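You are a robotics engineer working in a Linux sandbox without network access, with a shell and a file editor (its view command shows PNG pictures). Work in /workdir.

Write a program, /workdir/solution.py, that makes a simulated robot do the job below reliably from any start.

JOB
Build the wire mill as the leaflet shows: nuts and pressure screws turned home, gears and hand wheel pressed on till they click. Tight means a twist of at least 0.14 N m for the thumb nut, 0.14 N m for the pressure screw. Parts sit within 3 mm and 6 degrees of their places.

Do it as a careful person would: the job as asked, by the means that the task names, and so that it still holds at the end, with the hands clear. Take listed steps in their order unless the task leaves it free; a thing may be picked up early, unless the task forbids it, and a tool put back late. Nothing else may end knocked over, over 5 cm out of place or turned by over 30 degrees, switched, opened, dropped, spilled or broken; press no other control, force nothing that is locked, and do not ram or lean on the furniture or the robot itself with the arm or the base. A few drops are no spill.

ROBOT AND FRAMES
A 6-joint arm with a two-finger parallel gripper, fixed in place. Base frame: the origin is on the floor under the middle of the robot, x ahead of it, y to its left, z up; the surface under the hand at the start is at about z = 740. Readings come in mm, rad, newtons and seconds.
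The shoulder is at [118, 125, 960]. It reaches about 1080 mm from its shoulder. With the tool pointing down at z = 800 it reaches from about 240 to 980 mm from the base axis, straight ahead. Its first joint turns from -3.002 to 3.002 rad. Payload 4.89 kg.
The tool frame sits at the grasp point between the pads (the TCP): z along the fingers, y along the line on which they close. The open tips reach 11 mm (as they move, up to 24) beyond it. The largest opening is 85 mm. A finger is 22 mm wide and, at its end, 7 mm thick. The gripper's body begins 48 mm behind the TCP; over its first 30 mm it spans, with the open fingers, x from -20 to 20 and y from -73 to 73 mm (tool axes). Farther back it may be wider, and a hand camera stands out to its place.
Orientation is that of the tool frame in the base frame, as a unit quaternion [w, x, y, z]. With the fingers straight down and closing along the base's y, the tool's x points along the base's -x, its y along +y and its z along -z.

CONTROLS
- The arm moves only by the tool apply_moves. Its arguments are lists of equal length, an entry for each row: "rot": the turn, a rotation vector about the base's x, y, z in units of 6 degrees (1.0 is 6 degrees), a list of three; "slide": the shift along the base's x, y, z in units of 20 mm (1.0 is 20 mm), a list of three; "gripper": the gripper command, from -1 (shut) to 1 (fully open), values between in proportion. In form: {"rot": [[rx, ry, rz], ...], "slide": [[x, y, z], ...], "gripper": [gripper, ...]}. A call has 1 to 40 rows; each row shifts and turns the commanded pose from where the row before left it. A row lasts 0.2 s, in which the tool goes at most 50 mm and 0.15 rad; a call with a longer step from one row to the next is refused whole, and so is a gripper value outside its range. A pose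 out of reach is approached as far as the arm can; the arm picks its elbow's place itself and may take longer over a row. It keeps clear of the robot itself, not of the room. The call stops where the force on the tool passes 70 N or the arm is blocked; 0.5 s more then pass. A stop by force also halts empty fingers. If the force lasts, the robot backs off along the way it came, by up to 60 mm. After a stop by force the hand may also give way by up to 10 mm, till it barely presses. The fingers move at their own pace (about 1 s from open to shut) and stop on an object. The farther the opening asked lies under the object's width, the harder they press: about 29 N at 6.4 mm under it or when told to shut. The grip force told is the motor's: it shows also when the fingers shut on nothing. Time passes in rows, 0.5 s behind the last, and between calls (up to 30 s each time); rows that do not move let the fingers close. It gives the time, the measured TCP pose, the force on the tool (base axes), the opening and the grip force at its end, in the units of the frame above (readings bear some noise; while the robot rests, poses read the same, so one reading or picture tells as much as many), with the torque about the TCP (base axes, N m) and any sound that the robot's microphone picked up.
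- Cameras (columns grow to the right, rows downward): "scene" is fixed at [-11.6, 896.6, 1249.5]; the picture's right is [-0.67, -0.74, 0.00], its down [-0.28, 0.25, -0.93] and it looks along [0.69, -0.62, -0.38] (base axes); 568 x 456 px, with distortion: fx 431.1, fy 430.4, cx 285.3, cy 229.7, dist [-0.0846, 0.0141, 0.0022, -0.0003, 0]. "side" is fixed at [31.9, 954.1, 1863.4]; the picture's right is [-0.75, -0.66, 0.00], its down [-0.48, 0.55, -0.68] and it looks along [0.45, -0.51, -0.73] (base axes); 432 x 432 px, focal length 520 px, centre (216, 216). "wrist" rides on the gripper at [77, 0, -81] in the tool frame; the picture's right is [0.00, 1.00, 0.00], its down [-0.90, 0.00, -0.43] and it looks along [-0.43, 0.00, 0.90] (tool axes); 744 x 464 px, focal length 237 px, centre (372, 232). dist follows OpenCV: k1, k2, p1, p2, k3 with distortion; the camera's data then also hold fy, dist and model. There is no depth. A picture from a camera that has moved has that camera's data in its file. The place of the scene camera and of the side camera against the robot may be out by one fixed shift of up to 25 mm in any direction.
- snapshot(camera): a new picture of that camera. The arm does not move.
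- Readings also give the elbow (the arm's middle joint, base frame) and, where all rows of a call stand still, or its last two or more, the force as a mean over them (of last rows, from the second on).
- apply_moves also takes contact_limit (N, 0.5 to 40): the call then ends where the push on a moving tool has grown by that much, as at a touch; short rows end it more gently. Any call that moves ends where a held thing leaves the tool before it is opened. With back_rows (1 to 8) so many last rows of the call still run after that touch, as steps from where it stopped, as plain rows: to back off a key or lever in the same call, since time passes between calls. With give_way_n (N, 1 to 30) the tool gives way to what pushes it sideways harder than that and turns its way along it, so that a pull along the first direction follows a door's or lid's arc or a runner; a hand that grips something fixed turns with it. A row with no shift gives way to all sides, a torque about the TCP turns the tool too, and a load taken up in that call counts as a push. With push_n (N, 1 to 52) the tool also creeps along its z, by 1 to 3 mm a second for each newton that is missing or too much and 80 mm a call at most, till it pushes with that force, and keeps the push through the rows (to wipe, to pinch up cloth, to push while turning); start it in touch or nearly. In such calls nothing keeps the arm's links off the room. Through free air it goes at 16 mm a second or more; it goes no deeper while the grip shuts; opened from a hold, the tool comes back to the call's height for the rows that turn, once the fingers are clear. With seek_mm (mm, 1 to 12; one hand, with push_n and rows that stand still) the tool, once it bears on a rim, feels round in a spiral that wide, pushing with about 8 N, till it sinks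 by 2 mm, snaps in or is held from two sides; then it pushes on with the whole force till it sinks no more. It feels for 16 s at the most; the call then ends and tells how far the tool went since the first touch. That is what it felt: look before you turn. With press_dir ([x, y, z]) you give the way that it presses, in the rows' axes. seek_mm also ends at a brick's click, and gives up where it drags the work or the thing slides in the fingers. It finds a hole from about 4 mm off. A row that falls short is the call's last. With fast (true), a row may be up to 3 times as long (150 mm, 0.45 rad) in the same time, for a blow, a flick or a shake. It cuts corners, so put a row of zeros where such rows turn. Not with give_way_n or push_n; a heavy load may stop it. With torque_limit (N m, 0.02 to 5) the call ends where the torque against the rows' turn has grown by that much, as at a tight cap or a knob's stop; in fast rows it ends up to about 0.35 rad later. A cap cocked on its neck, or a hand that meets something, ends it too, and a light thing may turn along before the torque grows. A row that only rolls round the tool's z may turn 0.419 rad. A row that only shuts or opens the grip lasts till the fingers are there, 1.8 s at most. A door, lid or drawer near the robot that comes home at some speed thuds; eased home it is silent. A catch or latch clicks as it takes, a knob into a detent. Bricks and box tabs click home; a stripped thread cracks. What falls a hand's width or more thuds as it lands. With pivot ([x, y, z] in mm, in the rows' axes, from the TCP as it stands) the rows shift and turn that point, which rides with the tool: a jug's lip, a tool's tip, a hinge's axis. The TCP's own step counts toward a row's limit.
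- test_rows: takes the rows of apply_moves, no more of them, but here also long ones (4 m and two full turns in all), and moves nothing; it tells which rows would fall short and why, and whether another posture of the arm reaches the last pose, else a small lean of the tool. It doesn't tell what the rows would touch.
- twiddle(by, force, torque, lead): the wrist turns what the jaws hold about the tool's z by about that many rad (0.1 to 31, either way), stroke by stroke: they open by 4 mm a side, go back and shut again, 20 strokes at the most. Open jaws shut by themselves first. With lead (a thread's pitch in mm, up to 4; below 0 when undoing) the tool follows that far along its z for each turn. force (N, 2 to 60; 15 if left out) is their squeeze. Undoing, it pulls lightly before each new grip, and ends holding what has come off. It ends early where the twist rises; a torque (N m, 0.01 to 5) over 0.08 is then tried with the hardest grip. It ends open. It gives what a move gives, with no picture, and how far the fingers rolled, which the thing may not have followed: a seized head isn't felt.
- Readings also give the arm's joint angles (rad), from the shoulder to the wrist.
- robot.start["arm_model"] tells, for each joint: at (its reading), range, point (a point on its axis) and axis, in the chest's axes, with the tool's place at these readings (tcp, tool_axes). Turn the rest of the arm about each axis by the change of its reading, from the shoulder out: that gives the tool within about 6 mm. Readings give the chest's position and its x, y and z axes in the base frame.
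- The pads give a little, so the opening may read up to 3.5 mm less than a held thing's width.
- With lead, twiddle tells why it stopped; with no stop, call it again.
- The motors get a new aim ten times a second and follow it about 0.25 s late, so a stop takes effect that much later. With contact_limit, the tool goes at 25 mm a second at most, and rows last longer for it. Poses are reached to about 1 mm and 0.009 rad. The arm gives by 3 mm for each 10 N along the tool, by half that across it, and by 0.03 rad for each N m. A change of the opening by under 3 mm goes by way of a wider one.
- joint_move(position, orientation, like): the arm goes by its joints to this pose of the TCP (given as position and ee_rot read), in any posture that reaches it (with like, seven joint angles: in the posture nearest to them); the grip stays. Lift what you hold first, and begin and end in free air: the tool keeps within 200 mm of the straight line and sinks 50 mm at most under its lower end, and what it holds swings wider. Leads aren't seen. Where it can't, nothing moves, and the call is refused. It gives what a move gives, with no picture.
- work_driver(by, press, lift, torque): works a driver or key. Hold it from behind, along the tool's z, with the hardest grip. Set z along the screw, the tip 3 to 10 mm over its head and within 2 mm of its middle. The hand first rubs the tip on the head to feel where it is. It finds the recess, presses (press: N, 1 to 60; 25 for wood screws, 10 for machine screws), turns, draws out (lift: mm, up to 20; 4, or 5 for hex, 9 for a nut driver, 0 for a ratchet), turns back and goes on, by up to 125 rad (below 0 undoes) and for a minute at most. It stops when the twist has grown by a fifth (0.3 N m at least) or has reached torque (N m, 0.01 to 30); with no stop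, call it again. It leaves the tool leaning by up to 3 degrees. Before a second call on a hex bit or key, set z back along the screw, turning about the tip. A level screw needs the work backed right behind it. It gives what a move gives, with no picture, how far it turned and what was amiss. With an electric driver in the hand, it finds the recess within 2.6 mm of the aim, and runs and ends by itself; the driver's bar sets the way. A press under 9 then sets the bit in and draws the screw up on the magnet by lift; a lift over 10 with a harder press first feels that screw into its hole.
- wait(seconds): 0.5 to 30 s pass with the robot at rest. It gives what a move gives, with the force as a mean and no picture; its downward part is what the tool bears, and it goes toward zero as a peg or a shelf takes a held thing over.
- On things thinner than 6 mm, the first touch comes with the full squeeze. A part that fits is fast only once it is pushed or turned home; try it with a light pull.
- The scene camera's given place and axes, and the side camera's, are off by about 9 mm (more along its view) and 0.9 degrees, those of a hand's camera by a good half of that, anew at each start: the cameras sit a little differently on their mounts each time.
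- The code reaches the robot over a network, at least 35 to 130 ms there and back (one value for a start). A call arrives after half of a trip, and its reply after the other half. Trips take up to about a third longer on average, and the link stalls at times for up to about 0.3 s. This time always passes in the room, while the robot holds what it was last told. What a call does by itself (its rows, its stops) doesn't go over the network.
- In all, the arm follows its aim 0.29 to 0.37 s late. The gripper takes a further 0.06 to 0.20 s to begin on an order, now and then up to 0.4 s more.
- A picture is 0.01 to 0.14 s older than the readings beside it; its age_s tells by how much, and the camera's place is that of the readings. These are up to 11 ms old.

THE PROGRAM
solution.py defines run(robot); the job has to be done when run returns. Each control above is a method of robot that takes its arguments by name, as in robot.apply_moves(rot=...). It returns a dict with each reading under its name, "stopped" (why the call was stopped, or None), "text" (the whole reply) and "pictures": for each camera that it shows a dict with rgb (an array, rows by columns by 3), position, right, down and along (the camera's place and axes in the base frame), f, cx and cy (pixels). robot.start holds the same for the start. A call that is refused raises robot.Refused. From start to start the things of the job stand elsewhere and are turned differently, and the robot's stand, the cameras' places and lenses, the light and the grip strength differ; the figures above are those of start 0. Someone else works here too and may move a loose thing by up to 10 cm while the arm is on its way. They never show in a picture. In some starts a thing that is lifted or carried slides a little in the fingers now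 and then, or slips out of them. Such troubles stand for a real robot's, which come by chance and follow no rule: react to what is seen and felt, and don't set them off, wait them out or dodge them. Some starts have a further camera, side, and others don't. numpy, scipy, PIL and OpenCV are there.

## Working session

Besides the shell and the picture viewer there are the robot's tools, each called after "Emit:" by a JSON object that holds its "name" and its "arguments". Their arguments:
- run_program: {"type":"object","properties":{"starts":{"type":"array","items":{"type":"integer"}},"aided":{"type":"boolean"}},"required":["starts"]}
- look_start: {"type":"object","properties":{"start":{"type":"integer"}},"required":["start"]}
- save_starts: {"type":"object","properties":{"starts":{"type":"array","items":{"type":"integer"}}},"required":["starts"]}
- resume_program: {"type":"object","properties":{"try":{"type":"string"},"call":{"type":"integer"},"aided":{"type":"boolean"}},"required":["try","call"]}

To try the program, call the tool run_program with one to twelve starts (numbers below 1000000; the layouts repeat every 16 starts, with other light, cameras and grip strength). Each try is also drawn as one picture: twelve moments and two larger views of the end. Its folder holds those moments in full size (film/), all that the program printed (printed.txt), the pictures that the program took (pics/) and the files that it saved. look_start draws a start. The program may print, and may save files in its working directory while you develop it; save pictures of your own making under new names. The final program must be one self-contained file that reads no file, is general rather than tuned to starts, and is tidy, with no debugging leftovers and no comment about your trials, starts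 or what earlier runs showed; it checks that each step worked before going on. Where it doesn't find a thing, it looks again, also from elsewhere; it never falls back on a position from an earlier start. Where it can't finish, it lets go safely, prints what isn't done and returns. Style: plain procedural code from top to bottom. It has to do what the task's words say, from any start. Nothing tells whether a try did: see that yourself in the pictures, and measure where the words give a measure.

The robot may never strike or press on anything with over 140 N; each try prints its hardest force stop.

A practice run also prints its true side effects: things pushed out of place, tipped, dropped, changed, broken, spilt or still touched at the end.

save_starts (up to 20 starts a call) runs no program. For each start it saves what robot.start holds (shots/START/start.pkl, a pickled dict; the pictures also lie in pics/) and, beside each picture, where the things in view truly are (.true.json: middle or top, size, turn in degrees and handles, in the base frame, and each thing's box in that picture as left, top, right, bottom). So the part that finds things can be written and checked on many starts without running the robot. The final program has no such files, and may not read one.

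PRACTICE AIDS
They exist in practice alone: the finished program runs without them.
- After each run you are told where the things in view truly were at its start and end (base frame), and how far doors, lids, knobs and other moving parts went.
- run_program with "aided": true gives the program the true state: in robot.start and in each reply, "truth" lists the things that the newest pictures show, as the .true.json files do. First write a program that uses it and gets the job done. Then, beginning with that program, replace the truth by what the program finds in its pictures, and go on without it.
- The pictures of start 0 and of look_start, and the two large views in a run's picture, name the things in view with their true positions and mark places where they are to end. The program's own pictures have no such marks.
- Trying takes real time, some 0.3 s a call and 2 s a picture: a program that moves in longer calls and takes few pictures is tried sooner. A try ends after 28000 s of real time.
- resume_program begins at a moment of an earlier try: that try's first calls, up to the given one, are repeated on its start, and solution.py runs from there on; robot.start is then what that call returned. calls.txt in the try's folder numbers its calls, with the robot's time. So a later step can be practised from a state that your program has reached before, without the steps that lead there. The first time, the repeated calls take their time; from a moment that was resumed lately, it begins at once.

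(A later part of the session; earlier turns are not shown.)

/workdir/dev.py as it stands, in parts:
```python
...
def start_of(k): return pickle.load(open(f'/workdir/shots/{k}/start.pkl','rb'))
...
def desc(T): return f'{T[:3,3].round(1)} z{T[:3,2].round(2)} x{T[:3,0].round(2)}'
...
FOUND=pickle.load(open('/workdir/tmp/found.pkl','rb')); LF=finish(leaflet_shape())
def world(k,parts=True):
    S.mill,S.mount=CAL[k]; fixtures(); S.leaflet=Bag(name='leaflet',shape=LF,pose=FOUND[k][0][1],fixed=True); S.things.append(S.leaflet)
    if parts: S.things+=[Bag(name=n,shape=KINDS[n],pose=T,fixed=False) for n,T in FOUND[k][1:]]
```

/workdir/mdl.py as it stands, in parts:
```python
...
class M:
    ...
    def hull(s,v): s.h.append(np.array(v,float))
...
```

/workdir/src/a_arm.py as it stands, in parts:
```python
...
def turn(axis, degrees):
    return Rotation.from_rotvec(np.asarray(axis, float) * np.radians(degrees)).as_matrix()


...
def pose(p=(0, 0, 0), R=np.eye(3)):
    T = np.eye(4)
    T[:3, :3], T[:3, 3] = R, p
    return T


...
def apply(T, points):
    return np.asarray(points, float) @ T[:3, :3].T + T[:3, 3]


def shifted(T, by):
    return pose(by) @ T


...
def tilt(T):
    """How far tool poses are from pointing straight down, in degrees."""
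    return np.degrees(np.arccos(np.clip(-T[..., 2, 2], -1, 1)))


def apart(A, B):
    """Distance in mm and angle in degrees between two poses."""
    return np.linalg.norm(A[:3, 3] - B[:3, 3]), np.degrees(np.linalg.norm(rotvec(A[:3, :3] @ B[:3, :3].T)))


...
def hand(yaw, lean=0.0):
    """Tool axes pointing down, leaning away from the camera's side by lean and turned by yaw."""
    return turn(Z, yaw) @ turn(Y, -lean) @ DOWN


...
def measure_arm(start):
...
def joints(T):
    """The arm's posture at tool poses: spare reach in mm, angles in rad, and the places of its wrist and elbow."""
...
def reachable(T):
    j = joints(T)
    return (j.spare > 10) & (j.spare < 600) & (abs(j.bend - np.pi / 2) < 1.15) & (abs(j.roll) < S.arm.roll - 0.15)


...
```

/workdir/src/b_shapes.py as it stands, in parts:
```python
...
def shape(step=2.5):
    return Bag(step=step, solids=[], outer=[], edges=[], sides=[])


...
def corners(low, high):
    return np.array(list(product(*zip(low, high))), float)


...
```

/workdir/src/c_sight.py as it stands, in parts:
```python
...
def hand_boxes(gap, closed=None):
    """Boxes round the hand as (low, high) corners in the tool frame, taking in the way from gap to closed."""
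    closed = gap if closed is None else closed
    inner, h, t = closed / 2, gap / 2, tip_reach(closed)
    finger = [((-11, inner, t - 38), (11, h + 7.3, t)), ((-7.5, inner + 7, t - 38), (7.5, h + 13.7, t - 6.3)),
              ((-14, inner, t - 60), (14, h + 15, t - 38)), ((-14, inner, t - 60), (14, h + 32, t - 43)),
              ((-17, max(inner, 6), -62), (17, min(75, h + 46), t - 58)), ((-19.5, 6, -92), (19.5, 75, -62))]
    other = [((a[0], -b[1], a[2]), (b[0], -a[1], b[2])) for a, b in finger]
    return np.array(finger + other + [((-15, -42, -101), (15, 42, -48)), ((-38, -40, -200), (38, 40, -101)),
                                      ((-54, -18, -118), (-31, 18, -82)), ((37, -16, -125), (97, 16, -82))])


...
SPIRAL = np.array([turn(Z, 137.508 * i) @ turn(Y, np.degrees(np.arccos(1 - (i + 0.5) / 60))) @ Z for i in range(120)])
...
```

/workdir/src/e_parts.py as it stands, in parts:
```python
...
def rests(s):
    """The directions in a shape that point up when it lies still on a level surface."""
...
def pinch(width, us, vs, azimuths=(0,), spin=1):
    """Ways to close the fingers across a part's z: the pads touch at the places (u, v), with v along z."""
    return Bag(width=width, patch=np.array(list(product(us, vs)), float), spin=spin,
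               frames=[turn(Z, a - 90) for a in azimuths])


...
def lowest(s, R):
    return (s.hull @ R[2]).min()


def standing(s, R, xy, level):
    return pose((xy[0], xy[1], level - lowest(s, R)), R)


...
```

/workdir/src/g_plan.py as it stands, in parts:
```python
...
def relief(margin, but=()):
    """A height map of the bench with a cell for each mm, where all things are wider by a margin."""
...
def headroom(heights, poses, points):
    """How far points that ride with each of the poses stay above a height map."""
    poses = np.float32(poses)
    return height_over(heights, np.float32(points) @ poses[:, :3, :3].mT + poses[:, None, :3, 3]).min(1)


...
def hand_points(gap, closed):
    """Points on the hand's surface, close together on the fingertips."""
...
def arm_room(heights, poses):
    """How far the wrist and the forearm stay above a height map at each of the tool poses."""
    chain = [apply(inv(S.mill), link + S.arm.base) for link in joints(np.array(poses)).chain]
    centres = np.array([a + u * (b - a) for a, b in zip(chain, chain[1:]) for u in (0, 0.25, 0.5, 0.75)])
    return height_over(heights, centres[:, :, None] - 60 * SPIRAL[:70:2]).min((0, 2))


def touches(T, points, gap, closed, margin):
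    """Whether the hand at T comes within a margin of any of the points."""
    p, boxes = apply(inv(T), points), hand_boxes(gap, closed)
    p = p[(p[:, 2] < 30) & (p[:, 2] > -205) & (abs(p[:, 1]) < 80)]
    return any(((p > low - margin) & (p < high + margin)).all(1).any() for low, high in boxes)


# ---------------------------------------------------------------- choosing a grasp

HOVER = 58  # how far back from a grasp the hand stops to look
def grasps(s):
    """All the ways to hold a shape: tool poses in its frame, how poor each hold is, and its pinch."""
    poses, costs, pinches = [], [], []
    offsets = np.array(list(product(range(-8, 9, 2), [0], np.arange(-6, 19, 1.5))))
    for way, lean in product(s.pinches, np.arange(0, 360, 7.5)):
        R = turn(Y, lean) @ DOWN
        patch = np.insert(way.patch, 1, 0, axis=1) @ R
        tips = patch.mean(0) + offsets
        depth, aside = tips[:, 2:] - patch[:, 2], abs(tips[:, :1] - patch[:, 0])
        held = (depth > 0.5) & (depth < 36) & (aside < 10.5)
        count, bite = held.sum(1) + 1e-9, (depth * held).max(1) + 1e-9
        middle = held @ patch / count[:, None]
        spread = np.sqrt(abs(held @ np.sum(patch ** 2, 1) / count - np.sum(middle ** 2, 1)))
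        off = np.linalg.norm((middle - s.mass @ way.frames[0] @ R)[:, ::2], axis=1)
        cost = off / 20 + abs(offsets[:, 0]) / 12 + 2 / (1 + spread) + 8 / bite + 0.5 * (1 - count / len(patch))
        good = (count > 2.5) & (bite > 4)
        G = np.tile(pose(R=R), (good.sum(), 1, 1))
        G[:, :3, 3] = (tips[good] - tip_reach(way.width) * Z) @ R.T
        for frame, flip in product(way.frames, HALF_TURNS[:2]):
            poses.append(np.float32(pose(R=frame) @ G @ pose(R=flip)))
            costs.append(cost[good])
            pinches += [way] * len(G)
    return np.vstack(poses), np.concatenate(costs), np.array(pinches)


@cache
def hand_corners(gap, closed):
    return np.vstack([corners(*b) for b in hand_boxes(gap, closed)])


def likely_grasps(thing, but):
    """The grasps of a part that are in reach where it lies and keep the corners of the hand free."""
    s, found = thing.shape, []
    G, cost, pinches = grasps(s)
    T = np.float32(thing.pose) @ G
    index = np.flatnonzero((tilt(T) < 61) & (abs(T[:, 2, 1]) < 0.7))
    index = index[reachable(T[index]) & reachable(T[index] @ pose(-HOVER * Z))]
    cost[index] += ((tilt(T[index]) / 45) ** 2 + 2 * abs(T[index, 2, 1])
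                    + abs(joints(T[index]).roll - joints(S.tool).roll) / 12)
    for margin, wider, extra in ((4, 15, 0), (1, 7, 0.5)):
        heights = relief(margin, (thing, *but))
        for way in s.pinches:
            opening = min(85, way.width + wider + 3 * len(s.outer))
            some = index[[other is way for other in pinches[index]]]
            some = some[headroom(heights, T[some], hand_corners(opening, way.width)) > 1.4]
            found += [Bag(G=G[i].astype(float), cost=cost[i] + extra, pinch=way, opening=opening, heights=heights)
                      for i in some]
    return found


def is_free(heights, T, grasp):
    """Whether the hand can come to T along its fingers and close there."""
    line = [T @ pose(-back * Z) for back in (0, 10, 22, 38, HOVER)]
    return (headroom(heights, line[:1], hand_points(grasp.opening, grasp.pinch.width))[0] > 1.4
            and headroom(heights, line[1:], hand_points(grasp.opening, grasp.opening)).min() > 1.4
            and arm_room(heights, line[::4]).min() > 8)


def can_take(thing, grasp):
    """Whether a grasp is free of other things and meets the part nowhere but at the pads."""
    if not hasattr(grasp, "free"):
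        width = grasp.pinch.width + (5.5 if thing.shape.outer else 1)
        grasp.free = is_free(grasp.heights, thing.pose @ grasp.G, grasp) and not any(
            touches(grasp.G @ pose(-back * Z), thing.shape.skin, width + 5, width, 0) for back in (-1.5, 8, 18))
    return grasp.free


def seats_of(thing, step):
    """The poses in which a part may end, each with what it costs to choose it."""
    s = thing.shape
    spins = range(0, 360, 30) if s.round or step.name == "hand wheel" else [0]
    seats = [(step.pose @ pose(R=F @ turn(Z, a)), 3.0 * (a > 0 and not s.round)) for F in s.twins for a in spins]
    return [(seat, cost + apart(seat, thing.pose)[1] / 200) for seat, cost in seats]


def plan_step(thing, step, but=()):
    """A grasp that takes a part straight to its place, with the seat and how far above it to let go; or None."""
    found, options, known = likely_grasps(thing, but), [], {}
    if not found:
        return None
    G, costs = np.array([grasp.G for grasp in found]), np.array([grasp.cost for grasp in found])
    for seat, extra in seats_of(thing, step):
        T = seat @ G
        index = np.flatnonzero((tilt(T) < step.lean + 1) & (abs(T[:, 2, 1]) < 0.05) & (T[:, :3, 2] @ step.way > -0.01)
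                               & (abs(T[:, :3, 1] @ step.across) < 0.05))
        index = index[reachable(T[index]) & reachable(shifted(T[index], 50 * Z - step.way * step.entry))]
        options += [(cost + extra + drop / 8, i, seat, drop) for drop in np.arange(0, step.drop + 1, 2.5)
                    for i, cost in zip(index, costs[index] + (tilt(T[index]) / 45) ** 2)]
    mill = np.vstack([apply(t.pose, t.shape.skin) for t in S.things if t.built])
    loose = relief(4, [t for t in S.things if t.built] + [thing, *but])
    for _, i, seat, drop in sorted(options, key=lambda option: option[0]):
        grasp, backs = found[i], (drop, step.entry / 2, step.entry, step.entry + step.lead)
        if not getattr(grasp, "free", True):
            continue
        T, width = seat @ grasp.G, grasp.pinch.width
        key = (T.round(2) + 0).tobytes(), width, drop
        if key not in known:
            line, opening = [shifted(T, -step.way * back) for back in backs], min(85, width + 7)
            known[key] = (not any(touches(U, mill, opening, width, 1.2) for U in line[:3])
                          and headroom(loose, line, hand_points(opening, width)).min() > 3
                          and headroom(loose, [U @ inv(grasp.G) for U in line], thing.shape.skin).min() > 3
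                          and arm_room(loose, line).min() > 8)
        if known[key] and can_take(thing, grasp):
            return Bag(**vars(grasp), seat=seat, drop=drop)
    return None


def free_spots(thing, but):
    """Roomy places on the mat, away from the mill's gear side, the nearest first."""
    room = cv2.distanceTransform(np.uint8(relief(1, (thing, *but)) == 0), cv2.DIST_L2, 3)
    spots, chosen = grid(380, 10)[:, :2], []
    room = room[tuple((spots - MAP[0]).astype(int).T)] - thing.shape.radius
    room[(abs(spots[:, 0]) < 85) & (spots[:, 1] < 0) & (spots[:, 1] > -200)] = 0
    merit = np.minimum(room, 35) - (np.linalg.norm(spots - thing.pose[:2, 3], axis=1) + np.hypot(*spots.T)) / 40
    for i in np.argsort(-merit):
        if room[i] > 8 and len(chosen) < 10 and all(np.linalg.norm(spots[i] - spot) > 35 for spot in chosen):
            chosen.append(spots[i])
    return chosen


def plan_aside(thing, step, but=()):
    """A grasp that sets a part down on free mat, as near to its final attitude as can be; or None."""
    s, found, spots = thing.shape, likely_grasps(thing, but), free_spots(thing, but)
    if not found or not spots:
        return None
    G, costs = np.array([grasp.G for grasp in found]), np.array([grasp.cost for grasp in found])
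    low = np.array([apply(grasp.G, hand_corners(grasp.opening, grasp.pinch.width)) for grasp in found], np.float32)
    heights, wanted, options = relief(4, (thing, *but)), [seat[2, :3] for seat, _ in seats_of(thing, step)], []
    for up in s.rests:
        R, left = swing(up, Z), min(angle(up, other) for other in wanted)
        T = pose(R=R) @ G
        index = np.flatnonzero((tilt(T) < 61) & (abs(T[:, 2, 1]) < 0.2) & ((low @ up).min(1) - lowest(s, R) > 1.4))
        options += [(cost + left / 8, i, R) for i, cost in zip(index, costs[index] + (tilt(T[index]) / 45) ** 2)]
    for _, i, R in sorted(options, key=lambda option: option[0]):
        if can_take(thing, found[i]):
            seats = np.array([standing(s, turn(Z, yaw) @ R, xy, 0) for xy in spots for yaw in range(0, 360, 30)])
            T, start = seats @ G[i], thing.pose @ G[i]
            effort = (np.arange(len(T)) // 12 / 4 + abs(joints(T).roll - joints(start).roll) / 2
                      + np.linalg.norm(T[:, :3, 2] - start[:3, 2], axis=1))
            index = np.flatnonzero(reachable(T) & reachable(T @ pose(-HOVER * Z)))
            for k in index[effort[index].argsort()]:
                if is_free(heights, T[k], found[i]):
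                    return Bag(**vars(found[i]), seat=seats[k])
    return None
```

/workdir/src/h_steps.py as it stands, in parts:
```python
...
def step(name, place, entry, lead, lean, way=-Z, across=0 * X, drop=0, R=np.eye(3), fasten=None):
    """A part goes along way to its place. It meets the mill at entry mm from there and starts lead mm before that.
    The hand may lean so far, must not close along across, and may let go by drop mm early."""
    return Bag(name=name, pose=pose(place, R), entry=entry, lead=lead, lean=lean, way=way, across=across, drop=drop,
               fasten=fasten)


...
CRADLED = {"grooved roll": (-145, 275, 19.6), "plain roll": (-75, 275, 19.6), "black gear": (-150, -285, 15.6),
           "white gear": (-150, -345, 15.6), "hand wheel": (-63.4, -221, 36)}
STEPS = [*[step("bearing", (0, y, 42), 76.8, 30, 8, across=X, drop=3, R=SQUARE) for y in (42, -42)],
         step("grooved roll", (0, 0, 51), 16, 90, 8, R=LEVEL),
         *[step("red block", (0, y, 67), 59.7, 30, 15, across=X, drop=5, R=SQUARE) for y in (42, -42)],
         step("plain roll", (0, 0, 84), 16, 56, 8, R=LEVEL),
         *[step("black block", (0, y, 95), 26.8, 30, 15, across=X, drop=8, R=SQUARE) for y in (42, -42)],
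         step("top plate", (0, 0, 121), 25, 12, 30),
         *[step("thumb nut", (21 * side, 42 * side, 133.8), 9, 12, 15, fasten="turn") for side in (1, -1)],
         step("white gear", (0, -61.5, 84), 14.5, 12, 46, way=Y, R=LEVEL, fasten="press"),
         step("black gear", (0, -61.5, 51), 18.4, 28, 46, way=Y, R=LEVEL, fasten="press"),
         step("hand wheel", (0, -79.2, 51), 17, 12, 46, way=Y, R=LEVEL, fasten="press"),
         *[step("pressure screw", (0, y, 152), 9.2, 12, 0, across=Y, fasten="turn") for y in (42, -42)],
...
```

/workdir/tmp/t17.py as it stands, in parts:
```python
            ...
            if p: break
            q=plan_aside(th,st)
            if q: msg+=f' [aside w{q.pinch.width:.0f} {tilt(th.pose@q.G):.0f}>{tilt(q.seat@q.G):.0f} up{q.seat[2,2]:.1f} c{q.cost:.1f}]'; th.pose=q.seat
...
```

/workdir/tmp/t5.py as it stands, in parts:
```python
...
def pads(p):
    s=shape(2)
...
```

```bash
cd /workdir && pkill -f t17.py; python - <<'E'
p='src/g_plan.py'; t=open(p).read()
a=t.index('def touches('); b=t.index('# ---------------------------------------------------------------- choosing a grasp')
t=t[:a]+'''def caught(poses, points, gap, closed, margin=0.0):
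    """For each tool pose and each point, whether the point is within a margin of the hand."""
    poses = np.float32(poses)
    x, y, z = ((np.float32(points) - poses[:, None, :3, 3]) @ poses[:, :3, :3]).transpose(2, 0, 1).copy()
    y, hit = abs(y), False
    for a, b in np.float32(hand_boxes(gap, closed)[6:] + np.multiply.outer((-margin, margin), (1, 1, 1))):
        hit = hit | (x > a[0]) & (x < b[0]) & (y > a[1]) & (y < b[1]) & (z > a[2]) & (z < b[2])
    return hit


'''+t[b:]
a=t.index('@cache\ndef hand_corners'); b=t.index('def seats_of')
t=t[:a]+'''@cache
def hand_corners(gap, closed):
    return np.vstack([corners(*b) for b in hand_boxes(gap, closed)])


def likely_grasps(thing, but):
    """The grasps of a part that are in reach where it lies and pass a rough check for room."""
    s, found = thing.shape, []
    G, cost, pinches = grasps(s)
    T = np.float32(thing.pose) @ G
    index = np.flatnonzero((tilt(T) < 61) & (abs(T[:, 2, 1]) < 0.7))
    index = index[reachable(T[index]) & reachable(T[index] @ pose(-HOVER * Z))]
    cost[index] += ((tilt(T[index]) / 45) ** 2 + 2 * abs(T[index, 2, 1])
                    + abs(joints(T[index]).roll - joints(S.tool).roll) / 12)
    maps = [relief(margin, (thing, *but)) for margin in (4, 1)]
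    for k, way in enumerate(s.pinches):
        left, width = index[pinches[index] == k], way.width + 1 + 4.5 * len(s.outer)
        for heights, wider, extra in zip(maps, (15, 7), (0, 0.5)):
            opening = min(85, way.width + wider + 3 * len(s.outer))
            some = left[headroom(heights, T[left], hand_corners(opening, way.width)) > 1.4]
            some = some[~caught(G[some], s.hull[::1 + len(s.hull) // 40], width + 5, width).any(1)]
            some = some[arm_room(heights, T[some]) > 8] if len(some) else some
            found += [Bag(G=G[i].astype(float), cost=cost[i] + extra, pinch=way, opening=opening, heights=heights)
                      for i in some]
    return found


def is_free(heights, T, grasp):
    """Whether the hand can come to T along its fingers and close there."""
    line = [T @ pose(-back * Z) for back in (0, 10, 22, 38, HOVER)]
    return (headroom(heights, line[:1], hand_points(grasp.opening, grasp.pinch.width))[0] > 1.4
            and headroom(heights, line[1:], hand_points(grasp.opening, grasp.opening)).min() > 1.4
            and arm_room(heights, line[::4]).min() > 8)


def can_take(thing, grasp):
    """Whether a grasp is free of other things and meets the part nowhere but at the pads."""
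    if not hasattr(grasp, "free"):
        s, line = thing.shape, [grasp.G @ pose(-back * Z) for back in (-1.5, 15)]
        width = grasp.pinch.width + 1 + 4.5 * len(s.outer)
        grasp.free = (is_free(grasp.heights, thing.pose @ grasp.G, grasp)
                      and not caught(line, s.skin, width + 5, width).any())
    return grasp.free


'''+t[b:]
t=t.replace("for way, lean in product(s.pinches, np.arange(0, 360, 7.5)):","for (k, way), lean in product(enumerate(s.pinches), np.arange(0, 360, 7.5)):").replace("pinches += [way] * len(G)","pinches += [k] * len(G)")
a=t.index('def plan_step('); b=t.index('def free_spots')
t=t[:a]+'''def plan_step(thing, step, but=()):
    """A grasp that takes a part straight to its place, with the seat and how far short of it to let go; or None."""
    built, start = [t for t in S.things if t.built], -step.way * (step.entry + step.lead)
    loose, seats = relief(4, (thing, *but, *built)), seats_of(thing, step)
    if headroom(loose, [shifted(step.pose, u * start) for u in (0, 0.5, 1)], thing.shape.skin).min() < 3:
        return None
    found, options = likely_grasps(thing, but), []
    G, costs = np.reshape([grasp.G for grasp in found], (-1, 4, 4)), np.array([grasp.cost for grasp in found])
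    for k, (seat, extra) in enumerate(seats):
        T = seat @ G
        index = np.flatnonzero((tilt(T) < step.lean + 1) & (abs(T[:, 2, 1]) < 0.05) & (T[:, :3, 2] @ step.way > -0.01)
                               & (abs(T[:, :3, 1] @ step.across) < 0.05))
        index = index[reachable(T[index]) & reachable(shifted(T[index], start + 30 * Z))]
        options += [(costs[i] + (lean / 45) ** 2 + extra + drop / 10, i, k, drop, found[i].pinch.width)
                    for i, lean in zip(index, tilt(T[index])) for drop in np.arange(0, step.drop + 0.1, 2.5)]
    _, index, seat, drop, width = np.reshape(sorted(options), (-1, 5)).T
    T = np.array([seat for seat, _ in seats])[seat.astype(int)] @ G[index.astype(int)]
    T[:, :3, 3] -= np.outer(drop, step.way)
    mill = np.vstack([apply(t.pose, t.shape.skin) + step.way * back for t in built for back in (0, 7, 14)])
    left = np.arange(len(T))
    while len(left):
        k, left = left[0], left[1:]
        grasp, gaps = found[int(index[k])], (min(85, round(width[k] + 7)), width[k])
        hit = mill[caught(T[k:k + 1], mill, *gaps, 1.2)[0]]
        line = [shifted(T[k], u * (start + drop[k] * step.way)) for u in (0, 0.5, 1)]
        if len(hit):
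            left = left[(width[left] != width[k]) | ~caught(T[left], hit[::1 + len(hit) // 4], *gaps, 1.2).any(1)]
        elif min(headroom(loose, line, hand_points(*gaps)).min() + 5, arm_room(loose, line).min()) < 8:
            left = left[(T[left, :3, :3] * T[k, :3, :3]).sum((1, 2)) < 2.999]
        elif not can_take(thing, grasp):
            left = left[index[left] != index[k]]
        else:
            return Bag(**vars(grasp), seat=seats[int(seat[k])][0], drop=drop[k])
    return None


'''+t[b:]
t=t.replace("    for up in s.rests:\n        R, left","    for up in s.rests[abs(s.rests).max(1) > 0.93]:\n        R, left")
t=t.replace("60 * SPIRAL[:70:2]","60 * SPIRAL[:70:4]")
open(p,'w').write(t)
p='src/c_sight.py'; t=open(p).read()
t=t.replace("np.array(finger + other + [","np.array(other + finger + [")
open(p,'w').write(t)
p='src/h_steps.py'; t=open(p).read()
t=t.replace('14.5, 12, 46, way=Y,','14.5, 12, 46, way=Y, drop=5,').replace('18.4, 28, 46, way=Y,','18.4, 28, 46, way=Y, drop=10,').replace('17, 12, 46, way=Y,','17, 12, 46, way=Y, drop=5,')
open(p,'w').write(t)
p='tmp/t17.py'; t=open(p).read()
t=t.replace("            q=plan_aside(th,st)","""            bl=[o for o in S.things if not o.fixed and not o.built and o is not th and o.name not in CRADLED and min(np.linalg.norm(o.pose[:2,3]-c[:2,3]) for c in (th.pose,st.pose))<190]
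            if st.name in CRADLED:
                b=[o for o in bl if plan_step(th,st,[o])]; msg+=f' blockers {[(o.name,o.pose[:3,3].round()) for o in b]}'
                if b:
                    q=plan_aside(b[0],[s for s in STEPS if s.name==b[0].name][0]); msg+=f' moved {q and desc(q.seat)}'
                    if q: b[0].pose=q.seat; continue
            q=plan_aside(th,st)""")
open(p,'w').write(t)
E
timeout 200 python tmp/t17.py 0 & timeout 200 python tmp/t17.py 7 8; wait
```

```text
0 11s bearing w23/38 23>0 c2.2 d2.5 tip[ 0.  42.  37.5] 0.4s
 | bearing [aside w23 11>23 up1.0 c2.1] w23/38 0>0 c1.5 d2.5 tip[  0.  -42.   37.5] 0.6s
 | grooved w32/47 0>0 c1.2 tip[ 0. -0. 33.] 0.3s
 | red blo w23/38 0>0 c1.5 d2.5 tip[ 0.  42.  65.5] 0.4s
 | red blo w23/38 0>0 c1.5 d2.5 tip[  0.  -42.   65.5] 0.5s
 | plain r w32/47 0>0 c1.1 tip[ 0. -0. 66.] 0.3s
 | black b w23/38 0>0 c1.5 d7.5 tip[ 0.  42.  93.5] 0.4s
 | black b w23/38 13>15 c2.4 d7.5 tip[ -3.9 -42.   94. ] 0.2s
 | top pla w16/31 30>30 c2.4 tip[  4.7   0.  127.3] 0.4s
 | thumb n [aside w22 0>0 up0.0 c1.6] [aside w22 60>30 up1.0 c5.4] w22/37 0>0 c1.3 tip[ 21.   42.  129.7] 2.3s
 | thumb n w22/37 0>0 c1.3 tip[-21.  -42.  129.7] 0.7s
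 | white g w32/50 0>0 c3.0 d5.0 tip[  0.  -67.5  79.5] 0.5s
 | black g w32/50 23>23 c3.0 d10.0 tip[  0.  -60.9  49.6] 0.4s
 | hand wh w72/85 15>15 c1.3 tip[  0.  -74.9  35.1] 0.4s
 | pressur BLOCKED[  83.  -197.3   40.2] z[-0.  0.  1.] x[ 1. -0.  0.] | pressur w50/68 0>0 c1.2 tip[  0. -42. 143.] 1.0s
 | pinion w18/36 0>0 c1.2 tip[  0.    0.  158.5] 1.7s

7 16s bearing [aside w23 24>45 up1.0 c2.4] w23/38 0>0 c1.4 d2.5 | bearing [aside w34 0>0 up1.0 c1.0] w23/38 0>0 c1.5 d2.5 | thumb n [aside w22 0>0 up0.0 c1.8] [aside w14 0>0 up0.0 c1.0] [aside w14 0>0 up0.0 c1.0] [aside w14 0>0 up0.0 c1.0] | white g w32/50 0>0 c3.0 d5.0 | black g blockers [('pressure screw', array([  11., -123.,   40.]))] moved [ -90.  -130.    40.2] z[0. 0. 1.] x[ 1. -0. -0.] w32/50 23>23 c3.0 d10.0
8 15s thumb n [aside w22 30>30 up1.0 c2.4] w22/37 0>0 c1.3 | white g w32/50 0>0 c3.0 d5.0 | black g w32/50 38>38 c3.4 d10.0 | hand wh blockers [('pressure screw', array([  12., -153.,   40.]))] moved [ -90.  -130.    40.2] z[0. 0. 1.] x[ 1. -0. -0.] w72/85 15>15 c1.3
```

```bash
cd /workdir && python - <<'E'
p='src/g_plan.py'; t=open(p).read()
t=t.replace('''        index = np.flatnonzero((tilt(T) < 61) & (abs(T[:, 2, 1]) < 0.2) & ((low @ up).min(1) - lowest(s, R) > 1.4))
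        options += [(cost + left / 8, i, R) for i, cost in zip(index, costs[index] + (tilt(T[index]) / 45) ** 2)]
    for _, i, R in sorted(options, key=lambda option: option[0]):
        if can_take(thing, found[i]):
            seats = np.array([standing(s, turn(Z, yaw) @ R, xy, 0) for xy in spots for yaw in range(0, 360, 30)])
''','''        drop = np.maximum(0, 1.5 + lowest(s, R) - (low @ up).min(1))
        index = np.flatnonzero((tilt(T) < 61) & (abs(T[:, 2, 1]) < 0.2) & (drop < 4.5))
        effort = costs + (tilt(T) / 45) ** 2 + left / 8 + drop / 4
        options += [(effort[i], i, R, drop[i]) for i in index]
    for _, i, R, drop in sorted(options, key=lambda option: option[0])[:3000]:
        if can_take(thing, found[i]):
            seats = np.array([standing(s, turn(Z, yaw) @ R, xy, drop) for xy in spots for yaw in range(0, 360, 30)])
''')
t=t.replace("return Bag(**vars(found[i]), seat=seats[k])","return Bag(**vars(found[i]), seat=shifted(seats[k], -drop * Z), drop=drop)")
open(p,'w').write(t)
E
cat > tmp/t18.py <<'E'
exec(open('/workdir/dev.py').read())
world(0); measure_arm(start_of(0)); S.tool=pose((0,0,200),hand(0))
S.things=[t for t in S.things if t.fixed or t.name=='pressure screw']
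for t in S.things: t.built=t.name=='frame'
th=[t for t in S.things if t.name=='pressure screw'][0]; print(desc(th.pose), np.linalg.det(th.pose))
print(len(likely_grasps(th,())))
for y in range(0,360,45):
    T=pose(th.pose[:3,3]+15*Z,hand(y)); print(y,reachable(T),joints(T).spare,joints(T@pose(-HOVER*Z)).spare,arm_room(relief(4),[T]),headroom(relief(4,[th]),T[None],hand_corners(68,50)))
E
python tmp/t18.py
```

```text
[  83.  -197.3   40.2] z[-0.  0.  1.] x[ 1. -0.  0.] 1.0000000000000002
21
0 True 114.1038657033414 104.41842908989838 [190.91] [-10.98]
45 True 114.1038657033414 104.41842908989838 [190.91] [-10.98]
90 True 114.1038657033414 104.41842908989838 [190.91] [-10.98]
135 True 114.1038657033414 104.41842908989838 [190.91] [-10.98]
180 False 114.1038657033414 104.41842908989838 [190.91] [-10.98]
225 True 114.1038657033414 104.41842908989838 [190.91] [-10.98]
270 True 114.1038657033414 104.41842908989838 [190.91] [-10.98]
315 True 114.1038657033414 104.41842908989838 [190.91] [-10.98]
```

```bash
cd /workdir && cat > tmp/t18.py <<'E'
exec(open('/workdir/dev.py').read())
for k in range(16):
    F=FOUND[k][1:]
    print(k,[T[:3,3].round() for n,T in F if n=='pressure screw'],[(a[0],b[0]) for a,b in combinations(F,2) if apart(a[1],b[1])[0]<25])
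E
python tmp/t18.py
```

```text
0 [array([  83., -197.,   40.]), array([  83., -197.,   40.])] [('pressure screw', 'pressure screw')]
1 [array([-157., -172.,   40.]), array([  96., -247.,   40.])] []
2 [array([-130., -414.,   28.]), array([  92., -346.,   40.])] []
3 [array([-108.,    0.,   40.]), array([ -83., -412.,   28.])] []
4 [array([ -12., -160.,   40.]), array([  80., -262.,   40.])] []
5 [array([  88., -144.,   40.]), array([ -30., -354.,   40.])] []
6 [array([ 117., -387.,   28.]), array([  39., -432.,   28.])] []
7 [array([  11., -123.,   40.]), array([  89., -273.,   40.])] []
8 [array([  12., -153.,   40.]), array([  99., -366.,   40.])] []
9 [array([-147., -404.,   28.]), array([  60., -149.,   40.])] []
10 [array([  -9., -307.,   40.]), array([ 126., -387.,   28.])] []
11 [array([-216., -399.,   28.]), array([  -7., -115.,   40.])] []
12 [array([ -51., -116.,   40.]), array([-212., -339.,   28.])] []
13 [array([ 146., -371.,   28.]), array([ -24., -391.,   28.])] []
14 [array([-134.,  -14.,   40.]), array([   5., -388.,   28.])] []
15 [array([-204., -222.,   28.]), array([ -70., -412.,   28.])] []
```

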